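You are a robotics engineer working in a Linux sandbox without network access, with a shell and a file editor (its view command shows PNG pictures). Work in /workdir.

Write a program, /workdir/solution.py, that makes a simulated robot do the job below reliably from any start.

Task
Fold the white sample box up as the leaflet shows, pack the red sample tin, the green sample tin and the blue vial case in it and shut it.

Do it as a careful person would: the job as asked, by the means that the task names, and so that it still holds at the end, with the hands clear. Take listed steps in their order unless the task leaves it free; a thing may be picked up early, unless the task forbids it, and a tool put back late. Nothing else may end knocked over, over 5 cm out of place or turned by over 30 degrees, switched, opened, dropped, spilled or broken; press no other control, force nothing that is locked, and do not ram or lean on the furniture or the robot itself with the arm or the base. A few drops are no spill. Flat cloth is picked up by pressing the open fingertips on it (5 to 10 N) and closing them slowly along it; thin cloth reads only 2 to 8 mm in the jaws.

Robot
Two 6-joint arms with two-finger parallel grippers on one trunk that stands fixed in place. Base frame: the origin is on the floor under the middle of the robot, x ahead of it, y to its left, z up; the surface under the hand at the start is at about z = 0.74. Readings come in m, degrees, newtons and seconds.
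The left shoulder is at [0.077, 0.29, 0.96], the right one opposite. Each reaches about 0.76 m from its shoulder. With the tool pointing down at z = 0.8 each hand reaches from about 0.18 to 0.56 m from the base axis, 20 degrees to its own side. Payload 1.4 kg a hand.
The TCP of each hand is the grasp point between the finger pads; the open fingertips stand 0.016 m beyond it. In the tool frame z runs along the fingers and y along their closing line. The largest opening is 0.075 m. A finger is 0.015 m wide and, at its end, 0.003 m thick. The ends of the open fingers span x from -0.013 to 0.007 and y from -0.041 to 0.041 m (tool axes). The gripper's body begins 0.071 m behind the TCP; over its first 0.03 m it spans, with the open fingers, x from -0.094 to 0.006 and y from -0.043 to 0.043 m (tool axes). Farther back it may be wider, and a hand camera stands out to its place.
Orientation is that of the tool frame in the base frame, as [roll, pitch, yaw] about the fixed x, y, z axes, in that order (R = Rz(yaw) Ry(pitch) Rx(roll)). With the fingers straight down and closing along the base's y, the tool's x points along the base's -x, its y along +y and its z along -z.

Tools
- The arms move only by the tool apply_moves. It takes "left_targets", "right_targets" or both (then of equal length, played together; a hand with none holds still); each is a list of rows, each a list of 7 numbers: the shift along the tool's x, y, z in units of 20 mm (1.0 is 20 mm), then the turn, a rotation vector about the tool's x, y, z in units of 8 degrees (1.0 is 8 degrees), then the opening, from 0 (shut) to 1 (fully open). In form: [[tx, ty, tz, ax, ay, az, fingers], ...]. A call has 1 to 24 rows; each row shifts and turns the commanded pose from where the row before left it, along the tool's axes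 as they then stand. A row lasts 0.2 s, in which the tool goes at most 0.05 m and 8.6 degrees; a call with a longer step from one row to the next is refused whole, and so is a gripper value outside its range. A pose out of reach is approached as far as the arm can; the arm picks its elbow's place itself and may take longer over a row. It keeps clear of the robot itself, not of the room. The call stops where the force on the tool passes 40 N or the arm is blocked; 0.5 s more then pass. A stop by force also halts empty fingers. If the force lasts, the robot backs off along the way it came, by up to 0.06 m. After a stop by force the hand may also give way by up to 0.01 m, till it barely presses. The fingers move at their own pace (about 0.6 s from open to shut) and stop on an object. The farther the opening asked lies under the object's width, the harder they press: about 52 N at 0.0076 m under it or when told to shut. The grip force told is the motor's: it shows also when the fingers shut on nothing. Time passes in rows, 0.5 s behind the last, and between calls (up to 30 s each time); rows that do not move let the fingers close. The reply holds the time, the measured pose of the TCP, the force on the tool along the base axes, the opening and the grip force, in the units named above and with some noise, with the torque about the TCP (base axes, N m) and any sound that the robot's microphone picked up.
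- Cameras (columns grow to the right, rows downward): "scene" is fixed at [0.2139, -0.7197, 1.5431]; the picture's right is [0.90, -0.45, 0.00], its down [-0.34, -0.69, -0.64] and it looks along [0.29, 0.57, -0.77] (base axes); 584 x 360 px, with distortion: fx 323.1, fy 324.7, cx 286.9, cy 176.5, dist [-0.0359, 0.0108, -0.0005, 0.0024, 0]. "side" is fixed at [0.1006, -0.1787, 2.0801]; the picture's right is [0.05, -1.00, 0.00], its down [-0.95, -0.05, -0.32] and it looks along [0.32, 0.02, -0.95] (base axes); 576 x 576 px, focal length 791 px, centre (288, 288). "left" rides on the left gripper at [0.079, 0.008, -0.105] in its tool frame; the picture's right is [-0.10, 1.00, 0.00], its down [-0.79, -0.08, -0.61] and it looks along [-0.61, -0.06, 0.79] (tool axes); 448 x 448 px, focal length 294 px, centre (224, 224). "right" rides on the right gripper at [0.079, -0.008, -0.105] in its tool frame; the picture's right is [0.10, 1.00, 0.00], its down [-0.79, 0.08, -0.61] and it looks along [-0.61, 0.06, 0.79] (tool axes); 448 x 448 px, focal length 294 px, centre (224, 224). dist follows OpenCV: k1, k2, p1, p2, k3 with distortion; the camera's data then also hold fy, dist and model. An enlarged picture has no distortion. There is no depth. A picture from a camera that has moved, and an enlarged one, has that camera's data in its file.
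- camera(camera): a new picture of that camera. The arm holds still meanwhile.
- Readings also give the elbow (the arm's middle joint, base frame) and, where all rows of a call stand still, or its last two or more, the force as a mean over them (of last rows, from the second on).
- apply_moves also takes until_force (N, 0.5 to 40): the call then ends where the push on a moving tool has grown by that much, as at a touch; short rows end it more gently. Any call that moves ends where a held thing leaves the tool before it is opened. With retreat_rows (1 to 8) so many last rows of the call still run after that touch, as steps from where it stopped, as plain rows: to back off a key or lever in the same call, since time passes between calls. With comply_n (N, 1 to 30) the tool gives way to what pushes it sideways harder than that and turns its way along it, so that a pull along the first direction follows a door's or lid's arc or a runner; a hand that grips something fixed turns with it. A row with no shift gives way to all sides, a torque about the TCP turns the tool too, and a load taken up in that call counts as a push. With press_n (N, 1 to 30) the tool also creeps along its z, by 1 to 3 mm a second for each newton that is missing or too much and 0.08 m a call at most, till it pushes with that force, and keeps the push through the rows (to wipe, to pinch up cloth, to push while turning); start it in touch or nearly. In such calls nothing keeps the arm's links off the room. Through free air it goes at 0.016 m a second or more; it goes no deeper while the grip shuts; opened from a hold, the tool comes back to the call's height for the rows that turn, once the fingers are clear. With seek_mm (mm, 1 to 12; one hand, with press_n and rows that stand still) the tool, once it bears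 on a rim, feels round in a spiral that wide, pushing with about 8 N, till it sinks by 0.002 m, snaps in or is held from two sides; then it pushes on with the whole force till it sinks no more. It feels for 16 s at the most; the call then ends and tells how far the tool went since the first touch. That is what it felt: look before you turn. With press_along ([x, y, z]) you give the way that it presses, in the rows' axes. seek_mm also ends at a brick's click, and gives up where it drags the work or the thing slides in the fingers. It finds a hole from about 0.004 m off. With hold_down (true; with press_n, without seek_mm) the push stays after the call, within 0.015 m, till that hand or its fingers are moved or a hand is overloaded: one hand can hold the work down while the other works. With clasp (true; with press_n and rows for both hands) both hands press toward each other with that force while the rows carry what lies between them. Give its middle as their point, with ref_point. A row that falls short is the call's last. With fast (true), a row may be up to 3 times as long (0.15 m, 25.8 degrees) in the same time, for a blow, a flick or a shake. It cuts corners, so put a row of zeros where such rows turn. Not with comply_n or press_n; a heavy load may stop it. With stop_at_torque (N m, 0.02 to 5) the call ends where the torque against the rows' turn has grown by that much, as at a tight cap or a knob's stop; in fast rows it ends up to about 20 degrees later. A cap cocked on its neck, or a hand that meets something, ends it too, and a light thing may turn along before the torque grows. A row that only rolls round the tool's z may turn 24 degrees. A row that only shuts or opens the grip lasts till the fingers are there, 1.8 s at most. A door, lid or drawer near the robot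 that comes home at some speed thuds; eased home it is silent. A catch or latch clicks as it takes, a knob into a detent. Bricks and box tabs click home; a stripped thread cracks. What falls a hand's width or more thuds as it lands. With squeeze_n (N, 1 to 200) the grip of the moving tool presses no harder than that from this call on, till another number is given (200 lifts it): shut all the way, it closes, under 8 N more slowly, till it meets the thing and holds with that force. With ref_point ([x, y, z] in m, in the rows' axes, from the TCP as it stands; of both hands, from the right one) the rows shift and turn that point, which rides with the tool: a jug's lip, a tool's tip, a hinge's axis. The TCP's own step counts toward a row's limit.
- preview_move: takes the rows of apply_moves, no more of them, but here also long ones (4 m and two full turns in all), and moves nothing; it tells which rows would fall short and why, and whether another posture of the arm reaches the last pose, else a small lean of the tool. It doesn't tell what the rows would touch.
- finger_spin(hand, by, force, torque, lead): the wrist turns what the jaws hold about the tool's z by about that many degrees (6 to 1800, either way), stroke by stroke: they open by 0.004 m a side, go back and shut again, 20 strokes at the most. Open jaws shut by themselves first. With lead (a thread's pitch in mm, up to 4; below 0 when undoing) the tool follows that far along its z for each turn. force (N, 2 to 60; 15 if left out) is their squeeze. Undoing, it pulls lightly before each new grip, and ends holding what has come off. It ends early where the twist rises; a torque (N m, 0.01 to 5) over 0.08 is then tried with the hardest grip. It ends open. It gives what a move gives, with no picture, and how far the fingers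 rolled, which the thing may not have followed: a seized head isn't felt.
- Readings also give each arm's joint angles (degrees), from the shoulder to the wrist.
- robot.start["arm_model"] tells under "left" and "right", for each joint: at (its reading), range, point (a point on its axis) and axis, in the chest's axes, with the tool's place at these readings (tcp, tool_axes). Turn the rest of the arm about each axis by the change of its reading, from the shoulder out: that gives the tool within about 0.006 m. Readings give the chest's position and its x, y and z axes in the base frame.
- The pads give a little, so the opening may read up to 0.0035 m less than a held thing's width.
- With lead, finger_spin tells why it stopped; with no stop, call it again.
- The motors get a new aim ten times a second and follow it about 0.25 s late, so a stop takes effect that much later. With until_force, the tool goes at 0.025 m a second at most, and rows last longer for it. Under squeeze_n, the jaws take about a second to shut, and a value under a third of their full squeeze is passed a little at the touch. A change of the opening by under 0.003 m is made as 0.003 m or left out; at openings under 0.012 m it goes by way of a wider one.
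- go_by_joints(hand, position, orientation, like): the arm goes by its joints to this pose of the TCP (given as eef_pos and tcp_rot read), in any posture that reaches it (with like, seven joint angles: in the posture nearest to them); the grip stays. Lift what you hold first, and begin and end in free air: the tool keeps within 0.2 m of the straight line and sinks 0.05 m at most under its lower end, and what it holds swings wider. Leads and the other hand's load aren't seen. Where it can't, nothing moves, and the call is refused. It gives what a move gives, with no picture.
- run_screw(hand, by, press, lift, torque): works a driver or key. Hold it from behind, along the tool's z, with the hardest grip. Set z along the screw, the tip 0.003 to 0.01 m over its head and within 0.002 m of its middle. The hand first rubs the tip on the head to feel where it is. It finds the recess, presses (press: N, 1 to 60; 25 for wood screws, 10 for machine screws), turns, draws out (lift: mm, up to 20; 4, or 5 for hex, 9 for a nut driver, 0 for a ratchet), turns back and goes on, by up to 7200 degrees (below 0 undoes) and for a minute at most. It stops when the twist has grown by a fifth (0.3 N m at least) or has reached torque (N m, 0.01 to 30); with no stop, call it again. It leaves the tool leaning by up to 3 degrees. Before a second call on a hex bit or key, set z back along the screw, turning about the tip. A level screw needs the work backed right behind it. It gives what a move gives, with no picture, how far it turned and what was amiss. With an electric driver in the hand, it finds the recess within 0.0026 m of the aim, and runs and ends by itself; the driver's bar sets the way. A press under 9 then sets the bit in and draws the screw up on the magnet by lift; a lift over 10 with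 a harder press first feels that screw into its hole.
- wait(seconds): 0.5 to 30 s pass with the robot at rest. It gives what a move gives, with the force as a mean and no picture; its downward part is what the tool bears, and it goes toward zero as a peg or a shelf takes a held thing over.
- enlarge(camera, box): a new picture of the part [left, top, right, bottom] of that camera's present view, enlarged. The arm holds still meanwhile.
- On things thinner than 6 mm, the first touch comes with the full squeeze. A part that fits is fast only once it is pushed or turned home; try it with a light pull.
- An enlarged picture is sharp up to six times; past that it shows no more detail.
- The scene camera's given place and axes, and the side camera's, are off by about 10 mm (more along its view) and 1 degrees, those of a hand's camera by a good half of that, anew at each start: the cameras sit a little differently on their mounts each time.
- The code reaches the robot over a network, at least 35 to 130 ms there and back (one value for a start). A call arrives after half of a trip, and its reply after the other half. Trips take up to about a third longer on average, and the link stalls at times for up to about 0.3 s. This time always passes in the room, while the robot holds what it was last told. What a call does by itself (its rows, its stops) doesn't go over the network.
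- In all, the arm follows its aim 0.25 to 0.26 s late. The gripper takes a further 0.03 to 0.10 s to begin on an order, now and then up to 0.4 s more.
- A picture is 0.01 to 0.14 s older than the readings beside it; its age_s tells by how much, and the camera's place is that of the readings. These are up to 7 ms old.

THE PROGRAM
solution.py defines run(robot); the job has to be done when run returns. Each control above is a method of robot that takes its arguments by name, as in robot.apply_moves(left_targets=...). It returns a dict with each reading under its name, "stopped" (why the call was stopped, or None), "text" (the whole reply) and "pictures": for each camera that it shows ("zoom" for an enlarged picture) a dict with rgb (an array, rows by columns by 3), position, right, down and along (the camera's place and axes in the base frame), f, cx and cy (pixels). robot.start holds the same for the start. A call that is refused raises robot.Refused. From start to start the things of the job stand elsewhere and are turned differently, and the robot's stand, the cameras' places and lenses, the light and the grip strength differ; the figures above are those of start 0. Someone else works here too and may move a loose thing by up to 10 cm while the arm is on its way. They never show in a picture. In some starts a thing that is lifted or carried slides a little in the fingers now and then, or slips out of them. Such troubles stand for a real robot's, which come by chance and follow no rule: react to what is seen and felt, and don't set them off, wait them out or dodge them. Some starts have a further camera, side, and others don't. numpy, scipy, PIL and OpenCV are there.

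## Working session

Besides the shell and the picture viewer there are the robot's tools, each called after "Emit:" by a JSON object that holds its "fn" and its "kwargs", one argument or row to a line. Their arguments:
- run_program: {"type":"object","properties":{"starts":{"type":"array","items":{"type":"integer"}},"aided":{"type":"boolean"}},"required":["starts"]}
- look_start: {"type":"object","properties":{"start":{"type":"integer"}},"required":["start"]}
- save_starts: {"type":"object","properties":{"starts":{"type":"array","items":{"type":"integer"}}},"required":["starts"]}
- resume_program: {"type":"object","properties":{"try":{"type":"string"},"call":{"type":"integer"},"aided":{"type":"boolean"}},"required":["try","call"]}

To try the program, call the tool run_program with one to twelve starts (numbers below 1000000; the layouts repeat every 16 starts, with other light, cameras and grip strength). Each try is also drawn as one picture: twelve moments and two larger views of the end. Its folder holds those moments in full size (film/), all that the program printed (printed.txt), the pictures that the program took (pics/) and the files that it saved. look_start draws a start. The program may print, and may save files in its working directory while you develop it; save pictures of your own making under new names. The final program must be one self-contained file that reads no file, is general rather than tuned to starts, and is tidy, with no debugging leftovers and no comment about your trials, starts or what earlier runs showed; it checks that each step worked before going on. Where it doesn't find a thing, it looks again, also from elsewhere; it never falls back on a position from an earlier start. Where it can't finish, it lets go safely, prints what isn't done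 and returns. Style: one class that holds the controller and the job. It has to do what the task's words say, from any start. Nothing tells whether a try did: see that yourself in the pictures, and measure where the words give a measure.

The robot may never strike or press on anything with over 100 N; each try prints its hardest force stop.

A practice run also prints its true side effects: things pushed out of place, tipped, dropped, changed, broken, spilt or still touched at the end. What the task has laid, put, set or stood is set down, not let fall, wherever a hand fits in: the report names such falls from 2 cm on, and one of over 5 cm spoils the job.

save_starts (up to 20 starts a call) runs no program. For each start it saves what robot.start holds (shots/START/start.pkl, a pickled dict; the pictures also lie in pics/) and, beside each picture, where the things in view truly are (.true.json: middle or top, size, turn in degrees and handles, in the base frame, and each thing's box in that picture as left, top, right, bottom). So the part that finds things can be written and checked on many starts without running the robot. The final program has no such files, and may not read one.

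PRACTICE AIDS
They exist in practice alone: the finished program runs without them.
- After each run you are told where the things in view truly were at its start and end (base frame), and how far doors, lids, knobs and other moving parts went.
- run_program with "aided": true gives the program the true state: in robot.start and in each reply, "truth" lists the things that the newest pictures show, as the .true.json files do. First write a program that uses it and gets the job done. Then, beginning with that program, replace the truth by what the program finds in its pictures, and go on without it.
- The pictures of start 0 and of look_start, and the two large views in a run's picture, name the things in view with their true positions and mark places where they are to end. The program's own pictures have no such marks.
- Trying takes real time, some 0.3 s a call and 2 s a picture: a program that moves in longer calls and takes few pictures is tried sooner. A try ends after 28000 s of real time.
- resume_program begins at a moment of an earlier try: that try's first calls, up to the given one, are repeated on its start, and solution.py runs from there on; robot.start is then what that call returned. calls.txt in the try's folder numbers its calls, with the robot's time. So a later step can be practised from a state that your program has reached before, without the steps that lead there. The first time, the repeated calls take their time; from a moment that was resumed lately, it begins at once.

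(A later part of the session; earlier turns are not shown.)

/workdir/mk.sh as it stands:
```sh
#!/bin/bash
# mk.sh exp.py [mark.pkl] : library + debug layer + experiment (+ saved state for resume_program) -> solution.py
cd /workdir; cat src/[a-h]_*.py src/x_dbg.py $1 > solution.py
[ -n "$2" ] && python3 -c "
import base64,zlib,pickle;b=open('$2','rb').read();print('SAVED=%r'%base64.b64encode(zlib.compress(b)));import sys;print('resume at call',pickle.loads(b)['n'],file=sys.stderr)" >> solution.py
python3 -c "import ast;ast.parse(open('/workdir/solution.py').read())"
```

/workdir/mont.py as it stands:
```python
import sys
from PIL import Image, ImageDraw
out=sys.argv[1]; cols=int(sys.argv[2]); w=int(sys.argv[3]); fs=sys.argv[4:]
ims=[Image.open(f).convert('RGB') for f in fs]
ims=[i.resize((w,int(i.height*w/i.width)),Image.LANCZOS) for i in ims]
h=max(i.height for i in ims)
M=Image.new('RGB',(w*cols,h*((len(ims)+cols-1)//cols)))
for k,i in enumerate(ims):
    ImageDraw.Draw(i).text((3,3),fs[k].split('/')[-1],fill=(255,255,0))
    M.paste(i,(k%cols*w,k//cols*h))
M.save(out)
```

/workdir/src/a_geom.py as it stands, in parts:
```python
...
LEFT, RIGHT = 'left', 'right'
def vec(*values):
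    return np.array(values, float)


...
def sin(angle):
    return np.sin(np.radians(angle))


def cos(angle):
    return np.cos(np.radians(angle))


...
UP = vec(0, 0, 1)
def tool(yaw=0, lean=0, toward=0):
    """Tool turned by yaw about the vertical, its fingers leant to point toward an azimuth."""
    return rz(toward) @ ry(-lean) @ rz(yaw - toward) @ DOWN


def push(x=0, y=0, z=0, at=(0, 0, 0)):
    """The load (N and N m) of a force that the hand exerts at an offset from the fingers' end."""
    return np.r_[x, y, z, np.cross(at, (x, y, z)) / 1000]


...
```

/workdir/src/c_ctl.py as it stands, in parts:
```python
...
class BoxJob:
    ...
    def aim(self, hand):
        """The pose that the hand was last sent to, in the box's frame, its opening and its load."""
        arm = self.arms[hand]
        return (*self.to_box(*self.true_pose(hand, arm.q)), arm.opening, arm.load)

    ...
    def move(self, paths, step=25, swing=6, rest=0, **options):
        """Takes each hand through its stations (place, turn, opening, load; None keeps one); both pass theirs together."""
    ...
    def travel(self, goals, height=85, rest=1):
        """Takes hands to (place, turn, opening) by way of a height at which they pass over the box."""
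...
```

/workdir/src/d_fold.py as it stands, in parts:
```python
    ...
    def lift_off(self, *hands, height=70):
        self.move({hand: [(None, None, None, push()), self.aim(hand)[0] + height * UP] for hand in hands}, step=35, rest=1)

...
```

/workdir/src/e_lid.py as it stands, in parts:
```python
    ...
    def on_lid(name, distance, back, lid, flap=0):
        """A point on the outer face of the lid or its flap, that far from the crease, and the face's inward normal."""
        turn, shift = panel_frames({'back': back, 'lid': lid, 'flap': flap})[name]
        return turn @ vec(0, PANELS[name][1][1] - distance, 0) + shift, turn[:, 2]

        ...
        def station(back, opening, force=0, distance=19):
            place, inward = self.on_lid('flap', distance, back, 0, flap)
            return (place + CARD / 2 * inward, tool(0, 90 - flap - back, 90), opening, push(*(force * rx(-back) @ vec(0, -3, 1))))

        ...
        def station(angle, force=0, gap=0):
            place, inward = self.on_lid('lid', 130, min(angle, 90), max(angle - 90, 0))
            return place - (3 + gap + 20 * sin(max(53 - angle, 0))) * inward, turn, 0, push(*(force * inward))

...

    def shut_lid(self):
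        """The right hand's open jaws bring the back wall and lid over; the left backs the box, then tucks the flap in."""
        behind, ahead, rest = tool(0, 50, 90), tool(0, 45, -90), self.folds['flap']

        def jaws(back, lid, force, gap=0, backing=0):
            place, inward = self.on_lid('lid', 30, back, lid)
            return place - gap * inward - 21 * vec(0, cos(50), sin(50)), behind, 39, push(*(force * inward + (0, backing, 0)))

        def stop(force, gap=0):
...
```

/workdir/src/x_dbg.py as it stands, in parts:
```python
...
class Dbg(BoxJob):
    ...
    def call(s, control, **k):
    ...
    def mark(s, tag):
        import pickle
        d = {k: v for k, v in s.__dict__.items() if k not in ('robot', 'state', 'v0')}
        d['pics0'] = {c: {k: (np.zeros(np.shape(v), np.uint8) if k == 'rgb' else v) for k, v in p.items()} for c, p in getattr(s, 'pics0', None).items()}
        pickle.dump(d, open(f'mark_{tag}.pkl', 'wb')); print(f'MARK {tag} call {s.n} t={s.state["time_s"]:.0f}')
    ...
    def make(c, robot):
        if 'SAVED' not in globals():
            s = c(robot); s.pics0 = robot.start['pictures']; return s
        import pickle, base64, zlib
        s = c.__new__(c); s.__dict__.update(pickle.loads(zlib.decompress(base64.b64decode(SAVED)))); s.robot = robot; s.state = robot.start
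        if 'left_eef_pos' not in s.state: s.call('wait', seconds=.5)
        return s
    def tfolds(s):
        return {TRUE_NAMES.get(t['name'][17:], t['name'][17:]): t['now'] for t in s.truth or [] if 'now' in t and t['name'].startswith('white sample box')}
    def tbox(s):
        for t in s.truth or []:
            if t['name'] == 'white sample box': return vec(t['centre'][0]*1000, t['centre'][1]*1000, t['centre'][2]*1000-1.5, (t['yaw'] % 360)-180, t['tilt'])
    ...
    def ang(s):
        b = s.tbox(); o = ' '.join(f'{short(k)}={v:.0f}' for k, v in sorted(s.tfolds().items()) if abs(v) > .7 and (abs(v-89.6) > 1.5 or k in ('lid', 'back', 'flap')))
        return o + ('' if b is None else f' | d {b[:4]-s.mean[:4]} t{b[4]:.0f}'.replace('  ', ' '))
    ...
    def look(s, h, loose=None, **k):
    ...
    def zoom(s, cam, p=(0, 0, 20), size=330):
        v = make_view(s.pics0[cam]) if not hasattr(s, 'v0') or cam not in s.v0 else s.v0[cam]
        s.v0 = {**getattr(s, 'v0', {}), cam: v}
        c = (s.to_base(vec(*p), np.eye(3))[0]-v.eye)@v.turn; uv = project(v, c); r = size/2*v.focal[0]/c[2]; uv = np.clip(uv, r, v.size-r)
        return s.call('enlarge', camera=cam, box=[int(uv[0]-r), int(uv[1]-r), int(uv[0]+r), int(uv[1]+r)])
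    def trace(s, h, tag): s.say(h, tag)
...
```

View /workdir/v/a.png

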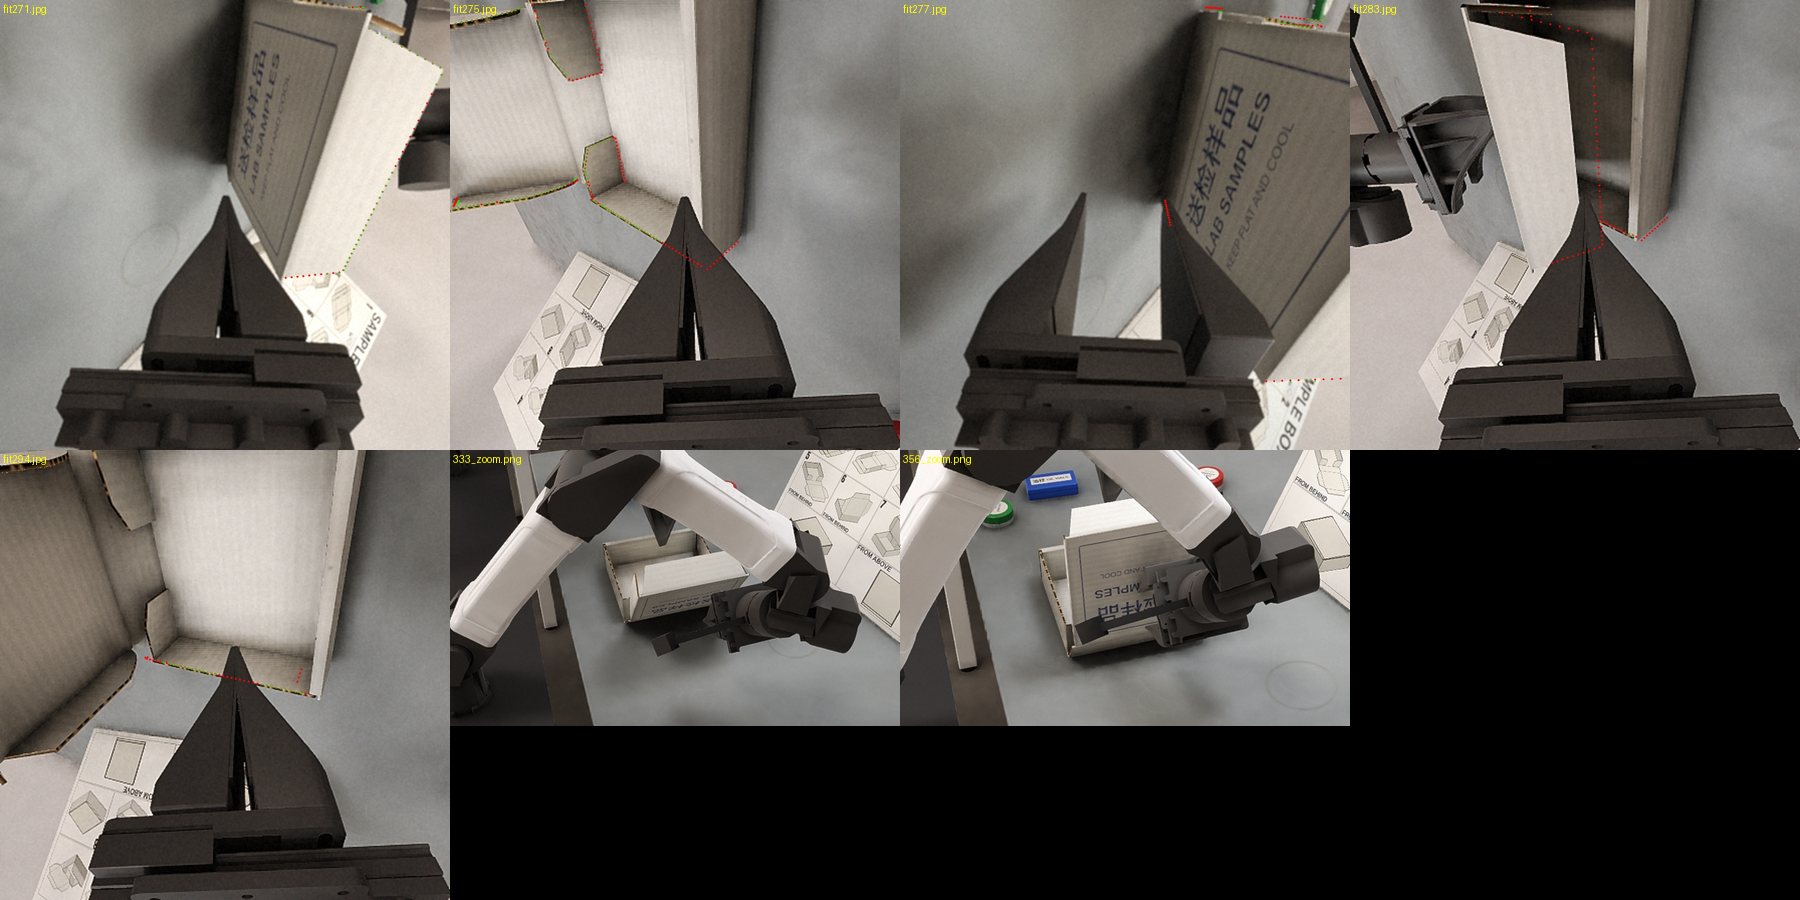

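```bash
cd /workdir
python3 - <<'E'
p='src/e_lid.py'; s=open(p).read()
j=s.index('    def shut_lid')
s=s[:j]+'''    def jaws(self, back, lid, force, gap=0, backing=0):
        """Open jaws round the lid's crease: one fingertip on the lid, the other just behind the back wall."""
        place, inward = self.on_lid('lid', 30, back, lid)
        place, across = place - gap * inward, vec(0, cos(50), sin(50))
        opening = max((place[1] + 86) / cos(50), 48) if backing else 56
        return place - (opening / 2 + 1.5) * across, tool(0, 50, 90), opening, push(*(force * inward + (0, backing, 0)))

    def swing_lid(self):
        """The right hand brings the back wall and the lid over while the left one backs the box."""
        def stop(force, gap=0):
            return vec(0, 85 + gap, 28), tool(0, 45, -90), 0, push(y=-force)

        self.travel({LEFT: (stop(0, 15)[0] + 60 * UP, stop(0)[1], 0)})
        self.look(LEFT, {'back': 4, 'lid': 3})
        back, lid = self.folds['back'], self.folds['lid']
        start = self.jaws(back, lid, 0, 8)
        self.move({RIGHT: [(vec(0, -260, 90), *start[1:3])]})
        self.move({LEFT: [stop(0, 15), stop(0, 5), stop(0)], RIGHT: [start[0] + (0, -40, 15), start[0] + (0, -15, 0), start]}, rest=1)
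        self.trace(RIGHT, 'behind')
        for way in ([(fold, lid, 1.5) for fold in np.linspace(back, 90, 8)], [(90, fold, 3) for fold in np.linspace(lid, 35, 5)],
                    [(90, fold, 3.5) for fold in np.linspace(42, 60, 4)]):
            stations = [self.jaws(*pose) for pose in way]
            self.move({RIGHT: stations, LEFT: [stop(station[3][1] / 2) for station in stations]}, step=10, rest=1)
            self.trace(RIGHT, 'over')
        self.folds.update({'back': 90, 'lid': 60, 'far back ear': 91, 'near back ear': 91})
        self.move({LEFT: [stop(0, 25), vec(0, 120, 135)]}, rest=1)

    def tuck_flap(self):
        """The left hand bends the flap in and leads it down behind the front wall while the right one backs the box."""
        def tuck(lid, flap, force, gap=0):
            place, inward = self.on_lid('flap', 22, 90, lid, flap)
            return place - (2 + gap) * inward, tool(0, 45, -90), 0, push(*(force * inward))

        lid, rest = self.folds['lid'], self.folds['flap']
        self.move({LEFT: [tuck(lid, rest, 0, 12), tuck(lid, rest, 0, 2)], RIGHT: [self.jaws(90, lid, 3.5, 0, .01)]}, step=12, rest=1)
        self.trace(LEFT, 'touch')
        for way in ([(lid + 1, 90, 1.5), (lid + 2, 100, 2.5), (lid + 3, 108, 3.5)], [(70, 109, 3.5), (75, 109, 3.5)], [(78, 107, 3.5), (81, 104, 3)]):
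            self.move({LEFT: [tuck(*pose) for pose in way], RIGHT: [self.jaws(90, fold, 2, 0, force * .6) for fold, _, force in way]}, step=8, rest=1)
            self.trace(LEFT, 'tuck'), self.trace(RIGHT, 'tuck')
        self.move({LEFT: [(self.aim(LEFT)[0] + (0, 14, 10), None, None, push()), vec(0, 90, 105), (vec(0, 55, 105), tool(0, 25, -90))],
                   RIGHT: [self.jaws(90, 83, 5, 0, .01)]}, rest=1)
        self.trace(LEFT, 'above')
        self.move({LEFT: [(vec(0, 57, height), None, None, push(z=-force)) for height, force in ((80, 0), (70, 2), (60, 3), (52, 5), (50, 10))],
                   RIGHT: [self.jaws(90, *pose) for pose in ((83, 4), (83, 3), (86, 2), (89, 0, 2), (89, 0, 10))]}, step=8, rest=1)
        self.trace(LEFT, 'pressed')
        self.move({RIGHT: [self.aim(RIGHT)[0] + (0, -50, 40)]})
        self.call('wait', seconds=4)
        self.trace(LEFT, 'pressed')
        self.lift_off(LEFT)
        self.folds.update(back=90, lid=90, flap=90)
'''
open(p,'w').write(s)
E
cat > exp/i5.py <<'E'


def run(robot):
    s = Dbg.make(robot); R = RIGHT; L = LEFT
    s.swing_lid(); s.look(L, {'lid': 4}); print(s.ang())
    s.mark('over')
    t = s.tfolds(); s.folds.update(t); s.mean[1] = s.tbox()[1] - 4
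    s.tuck_flap()
    print(s.ang())
    s.call('wait', seconds=5); s.look(L, {'lid': 3}); print(s.ang())
    s.zoom('scene', (0, -0, 40), 350)
    s.mark('shut')
E
./mk.sh exp/i5.py runs/062_start15/mark_raised.pkl
```

```text
resume at call 273
```

Emit:
{"fn": "resume_program", "kwargs": {
  "try": "062_start15",
  "call": 273,
  "aided": true
}}

```text
start 15: the program ran to its end; ended at 644 s after 21 calls; force stops 0; side effects: shipper lid is still touched; picture: runs/063_start15/film.png
truly, at the start (base frame, m): white sample box middle [0.353, -0.045, 0.741], turned -172.0 degrees; red sample tin middle [0.588, 0.24, 0.75], turned 145.0 degrees; white sample box inside top [0.353, -0.047, 0.743], turned -172.0 degrees; green sample tin middle [0.267, 0.242, 0.75], turned -108.0 degrees; blue vial case middle [0.358, 0.295, 0.75], turned -3.0 degrees; white sample box right side middle [0.243, -0.061, 0.741], turned to 0.0 degrees (shut 90.0, open 0.0); white sample box right front ear middle [0.228, 0.045, 0.741], turned to -0.0 degrees (shut 90.0, open 0.0); white sample box front wall middle [0.338, 0.06, 0.741], turned to -0.0 degrees (shut 90.0, open 0.0); white sample box wall top middle [0.334, 0.088, 0.741], turned to -0.0 degrees (shut 90.0, open 0.0); white sample box inner wall middle [0.33, 0.115, 0.741], turned to 0.0 degrees (shut 90.0, open 0.0); white sample box right back ear middle [0.258, -0.166, 0.741], turned to 0.0 degrees (shut 90.0, open 0.0); white sample box back wall middle [0.368, -0.15, 0.741], turned to -0.0 degrees (shut 90.0, open 0.0); white sample box left side middle [0.463, -0.029, 0.741], turned to 0.0 degrees (shut 90.0, open 0.0); white sample box left front ear middle [0.447, 0.077, 0.741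], turned to -0.0 degrees (shut 90.0, open 0.0); white sample box left back ear middle [0.478, -0.134, 0.741], turned to 0.0 degrees (shut 90.0, open 0.0); white sample box right lid wing middle [0.283, -0.268, 0.741], turned to 0.0 degrees (shut 90.0, open 0.0)
truly, at the end (base frame, m): white sample box middle [0.386, 0.007, 0.741], turned -179.0 degrees; red sample tin middle [0.588, 0.24, 0.75], turned 145.0 degrees; white sample box inside top [0.386, 0.005, 0.743], turned -179.0 degrees; green sample tin middle [0.267, 0.242, 0.75], turned -108.0 degrees; blue vial case middle [0.358, 0.295, 0.75], turned -3.0 degrees; white sample box lid middle [0.388, -0.112, 0.858], turned to 26.5 degrees (shut 90.0, open 0.0); white sample box back wall middle [0.388, -0.089, 0.762], turned to 56.0 degrees (shut 90.0, open 0.0); white sample box left lid wing middle [0.466, -0.093, 0.864], turned to 100.5 degrees (shut 90.0, open 0.0); white sample box wall top middle [0.385, 0.085, 0.79], turned to 91.5 degrees (shut 90.0, open 0.0); white sample box right lid wing middle [0.308, -0.096, 0.864], turned to 97.7 degrees (shut 90.0, open 0.0); white sample box left back ear middle [0.447, -0.07, 0.766], turned to 91.2 degrees (shut 90.0, open 0.0); white sample box lid flap middle [0.388, -0.104, 0.941], turned to 76.1 degrees (shut 90.0, open 0.0); white sample box right back ear middle [0.329, -0.071, 0.766], turned to 93.6 degrees (shut 90.0, open 0.0); white sample box inner wall middle [0.385, 0.081, 0.766], turned to 87.7 degrees (shut 90.0, open 0.0); white sample box front wall middle [0.385, 0.089, 0.766], turned to 89.4 degrees (shut 90.0, open 0.0); white sample box left side middle [0.473, 0.008, 0.766], turned to 89.5 degrees (shut 90.0, open 0.0)
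truly, parts that move: white sample box right side turns from 90 (shut) to 0 (open) degrees: 0 at the start, 0 to 90.3 on the way, 90.3 at the end; white sample box right front ear turns from 90 (shut) to 0 (open) degrees: -0 at the start, -0 to -0 on the way, -0 at the end; white sample box front wall turns from 90 (shut) to 0 (open) degrees: -0 at the start, -0 to 89.4 on the way, 89.4 at the end; white sample box wall top turns from 90 (shut) to 0 (open) degrees: -0 at the start, -0 to 91.6 on the way, 91.5 at the end; white sample box inner wall turns from 90 (shut) to 0 (open) degrees: 0 at the start, 0 to 87.7 on the way, 87.7 at the end; white sample box right back ear turns from 90 (shut) to 0 (open) degrees: 0 at the start, 0 to 93.9 on the way, 93.6 at the end; white sample box back wall turns from 90 (shut) to 0 (open) degrees: -0 at the start, -0 to 90.6 on the way, 56 at the end; white sample box left side turns from 90 (shut) to 0 (open) degrees: 0 at the start, 0 to 89.6 on the way, 89.5 at the end
2.9  1. ] r [ 0.6  0.6 -0.1] F [ 0.1 -4.   5.1] w 56.2 g 0 back=91 fbe=93 fw=101 flap=76 inner=88 lid=48 nbe=94 nw=98 top=92 | d [ 3.1 5. -0.6 0.8] t0
282 look l BAD 5 / 27 dp [ 0.   0.1 -0.1] dr [0. 0. 0.] lid=60
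back=91 fbe=93 fw=101 flap=76 lid=48 nbe=94 nw=98 top=92 | d [ 3.1 7. -0.6 0.8] t0
MARK over call 282 t=618
283 touch l [ -3.3  54.9 144.6] e [-4.4  2.1 -2.1] r [ 0.1  1.1 -0.1] F [-0.6  1.4  2.2] w 0.0 g 40 back=91 fbe=92 fw=101 flap=88 inner=88 lid=38 nbe=94 nw=98 top=92 | d [ 0.1 11. -0.6 0.8] t0
284 tuck l [ -3.5  44.3 127.7] e [-3.5 -3.8  0.5] r [-0.4  0.3 -0.3] F [0.2 2.4 3. ] w 0.0 g 40 back=91 fbe=92 fw=101 flap=114 inner=88 lid=41 nbe=94 nw=98 top=92 | d [ 0.1 11. -0.6 0.8] t0
284 tuck r [ -3.6 -75.5  49.7] e [-3.8  0.2 -1.4] r [0.4 0.6 0.4] F [-0.7 -2.9  2. ] w 48.3 g 0 back=91 fbe=92 fw=101 flap=114 inner=88 lid=41 nbe=94 nw=98 top=92 | d [ 0.1 11. -0.6 0.8] t0
285 tuck l [-3.2 57.4 75. ] e [ -3.2 -10.3   7.2] r [-1.9 -0.6 -1. ] F [ 0.7 -0.7  1.9] w 0.0 g 40 back=91 fbe=91 fw=101 flap=76 inner=88 lid=41 nbe=94 nw=98 top=92 | d [ 0.1 20. -0.6 1.8] t0
285 tuck r [ -3.4 -66.9  46.1] e [-3.4  3.6  7.2] r [2.2 0.4 0.7] F [-1.3 -3.   6.1] w 51.7 g 1 back=91 fbe=91 fw=101 flap=76 inner=88 lid=41 nbe=94 nw=98 top=92 | d [ 0.1 20. -0.6 1.8] t0
286 tuck l [-2.4 62.3 58. ] e [-2.4 -8.4  5.8] r [-1.8 -0.2 -0.8] F [ 0.9 -0.4  2.1] w 0.0 g 40 back=91 fbe=91 fw=101 flap=76 inner=88 lid=44 nbe=94 nw=98 top=92 | d [ 0.1 20. -0.6 1.8] t0
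286 tuck r [ -3.2 -66.2  44.9] e [-3.2  3.8  9.5] r [2.5 0.7 0.6] F [-0.8 -1.7  5.5] w 51.7 g 2 back=91 fbe=91 fw=101 flap=76 inner=88 lid=44 nbe=94 nw=98 top=92 | d [ 0.1 20. -0.6 1.8] t0
287 above l [  3.   56.9 103.8] e [ 3.   1.8 -1.2] r [ 0.3 -0.9  0.5] F [-3.7  2.7 -0.1] w 0.0 g 40 back=91 fbe=91 fw=101 flap=112 inner=88 lid=44 nbe=94 nw=98 top=92 | d [ 0.1 20. -0.6 1.8] t0
288 pressed l [-9.1 74.9 27.8] e [ -9.1  17.9 -22.2] r [ 4.6  1.2 -0.1] F [-1.2 -0.2  6. ] w 0.0 g 40 back=90 fbe=91 flap=102 inner=88 lid=51 nbe=94 nw=98 top=92 | d [-0.9 20. -0.6 1.8] t0
290 pressed l [-8.7 75.  27.3] e [ -8.7  18.  -22.7] r [ 4.5  1.1 -0.2] F [-0.8 -0.4  6.7] w 0.0 g 40 back=90 fbe=91 flap=103 inner=88 lid=50 nw=98 top=92 | d [-0.9 20. -0.6 1.8] t0
back=56 fbe=91 fw=100 flap=76 inner=88 lid=26 nbe=94 nw=98 top=92 | d [-0.9 23. -0.6 1.8] t0
293 look l ok 26 / 38 dp [ 1.9 -0.2  0.9] dr [-0.  -0.4 -0.1] lid=90
back=56 fbe=91 fw=100 flap=76 inner=88 lid=26 nbe=94 nw=98 top=92 | d [-0.6 22.9 -0.6 1.7] t0
MARK shut call 294 t=644
```

```bash
cd /workdir; head -7 runs/063_start15/printed.txt | cut -c1-200; python3 mont.py v/a.png 3 600 runs/063_start15/fit282.jpg $(ls runs/063_start15/film/*.png | tail -5)
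```

```text
275 look l ok 98 / 164 dp [-0.6 -0.5  0.7] dr [-0.3 -0.1 -0.3] back=41 lid=12
277 behind r [  -1.6 -165.3   25.3] e [-1.3 -2.2 -3.6] r [-0.4  0.4  0.4] F [ 3.8 -1.4 -1.5] w 55.9 g 0 back=42 fbe=91 fw=101 inner=88 lid=11 nbe=94 nw=98 top=92 | d [ 2.1 6. -0.6 0.8] t0
278 over r [ -1.9 -96.   56.9] e [-1.9 -0.2 -0.7] r [0.7 0.5 0.4] F [ 3.8 -2.4 -2.5] w 55.9 g 0 back=89 fbe=91 fw=101 inner=88 lid=14 nbe=94 nw=98 top=92 | d [ 2.1 6. -0.6 0.8] t0
279 over r [ -1.8 -87.   52.4] e [-1.8 -2.4 -0.9] r [ 0.5  0.8 -0.1] F [ 0.7 -4.1  4.1] w 55.9 g 0 back=91 fbe=92 fw=101 inner=88 lid=27 nbe=94 nw=98 top=92 | d [ 3.1 5. -0.6 0.8] t0
280 over r [ -2.1 -78.3  45.2] e [-2.1 -2.9  1. ] r [ 0.6  0.6 -0.1] F [ 0.1 -4.   5.1] w 56.2 g 0 back=91 fbe=93 fw=101 flap=76 inner=88 lid=48 nbe=94 nw=98 top=92 | d [ 3.1 5. -0.6 0.8] t0
282 look l BAD 5 / 27 dp [ 0.   0.1 -0.1] dr [0. 0. 0.] lid=60
back=91 fbe=93 fw=101 flap=76 lid=48 nbe=94 nw=98 top=92 | d [ 3.1 7. -0.6 0.8] t0
```

View /workdir/v/a.png

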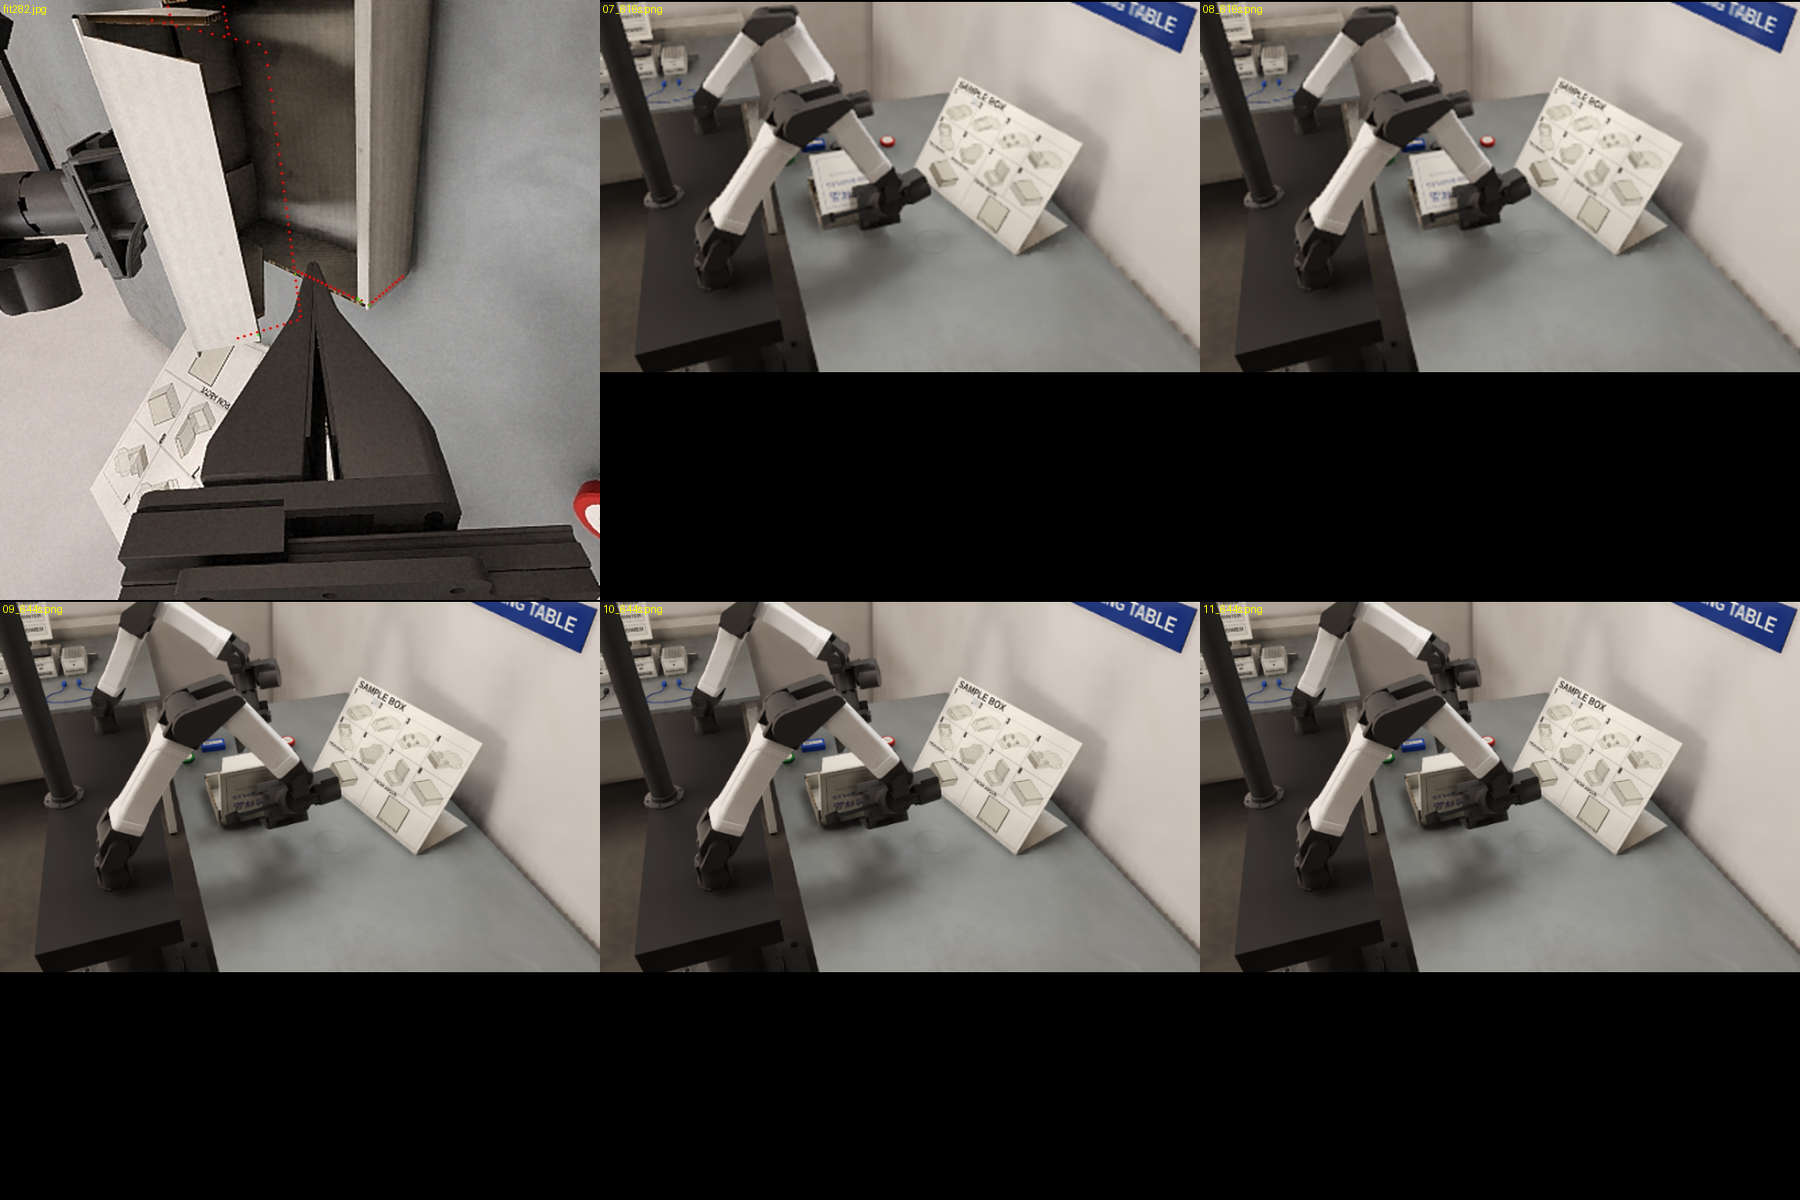

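```bash
cd /workdir
ls runs/063_start15/pics runs/062_start15/pics | grep png; python3 - <<'E'
import cv2,numpy as np,glob
fs=sorted(glob.glob('/workdir/runs/063_start15/pics/*left.png'))
ims=[cv2.imread(f) for f in fs]
im=ims[1]; g=im.mean(2); print(np.percentile(g,96))
print(np.round(g[20:440:30,100:340:15]).astype(int))
a=cv2.resize(ims[0][0:260,200:330],None,fx=3.5,fy=3.5,interpolation=cv2.INTER_CUBIC); b=cv2.resize(im[0:260,130:330],None,fx=3.5,fy=3.5,interpolation=cv2.INTER_CUBIC)
cv2.imwrite('/workdir/v/a.png',np.hstack([a,b]))
E
```

```text
331_right.png
333_zoom.png
335_left.png
337_right.png
343_left.png
355_left.png
356_zoom.png
334_zoom.png
336_left.png
344_left.png
355_left.png
356_zoom.png
216.0
[[ 30  26  19  37  28  23  55  80  97 109 116 180 101  99  82  48]
 [209 210 210 211  35  19  32  49  51  54  55 181 107  98  78  67]
 [213 215 212 219  32  18  31  63  67  61  65 121 109  91  81  85]
 [213 219 216 217 216  35  20  47  61  70  75  61 113  98  67 104]
 [167 214 211 214 214  35  23  37  63  71  76  65 110  95  55 118]
 [100 204 218 215 212 195  21  20  38  81 128 148 112  88  45 130]
 [ 42 158 222 210 213 214  51 154  73  45  69  64 116  99  81 144]
 [157 143 158 211 216 208  13 161  51  50  37 147 140 137 148 161]
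 [194 181 214 206 200 213 167  54  53   6  56  55 157 159 156 155]
 [197 218 188 182 214 211  52  50  52   3  61  58  58  51 159 155]
 [221 216 218 190 246  53  54  54  51   6  49  66  65  59  60 163]
 [178 218 228 245  55  55  58  55  55   8   6  72  73  67  64  51]
 [227  21  26  11  54  62  58  55  53  26  38  33  33  34  31  34]
 [ 55  59  56  58  56  60  60  60  23  26  33  27  21  17  36  35]]
```

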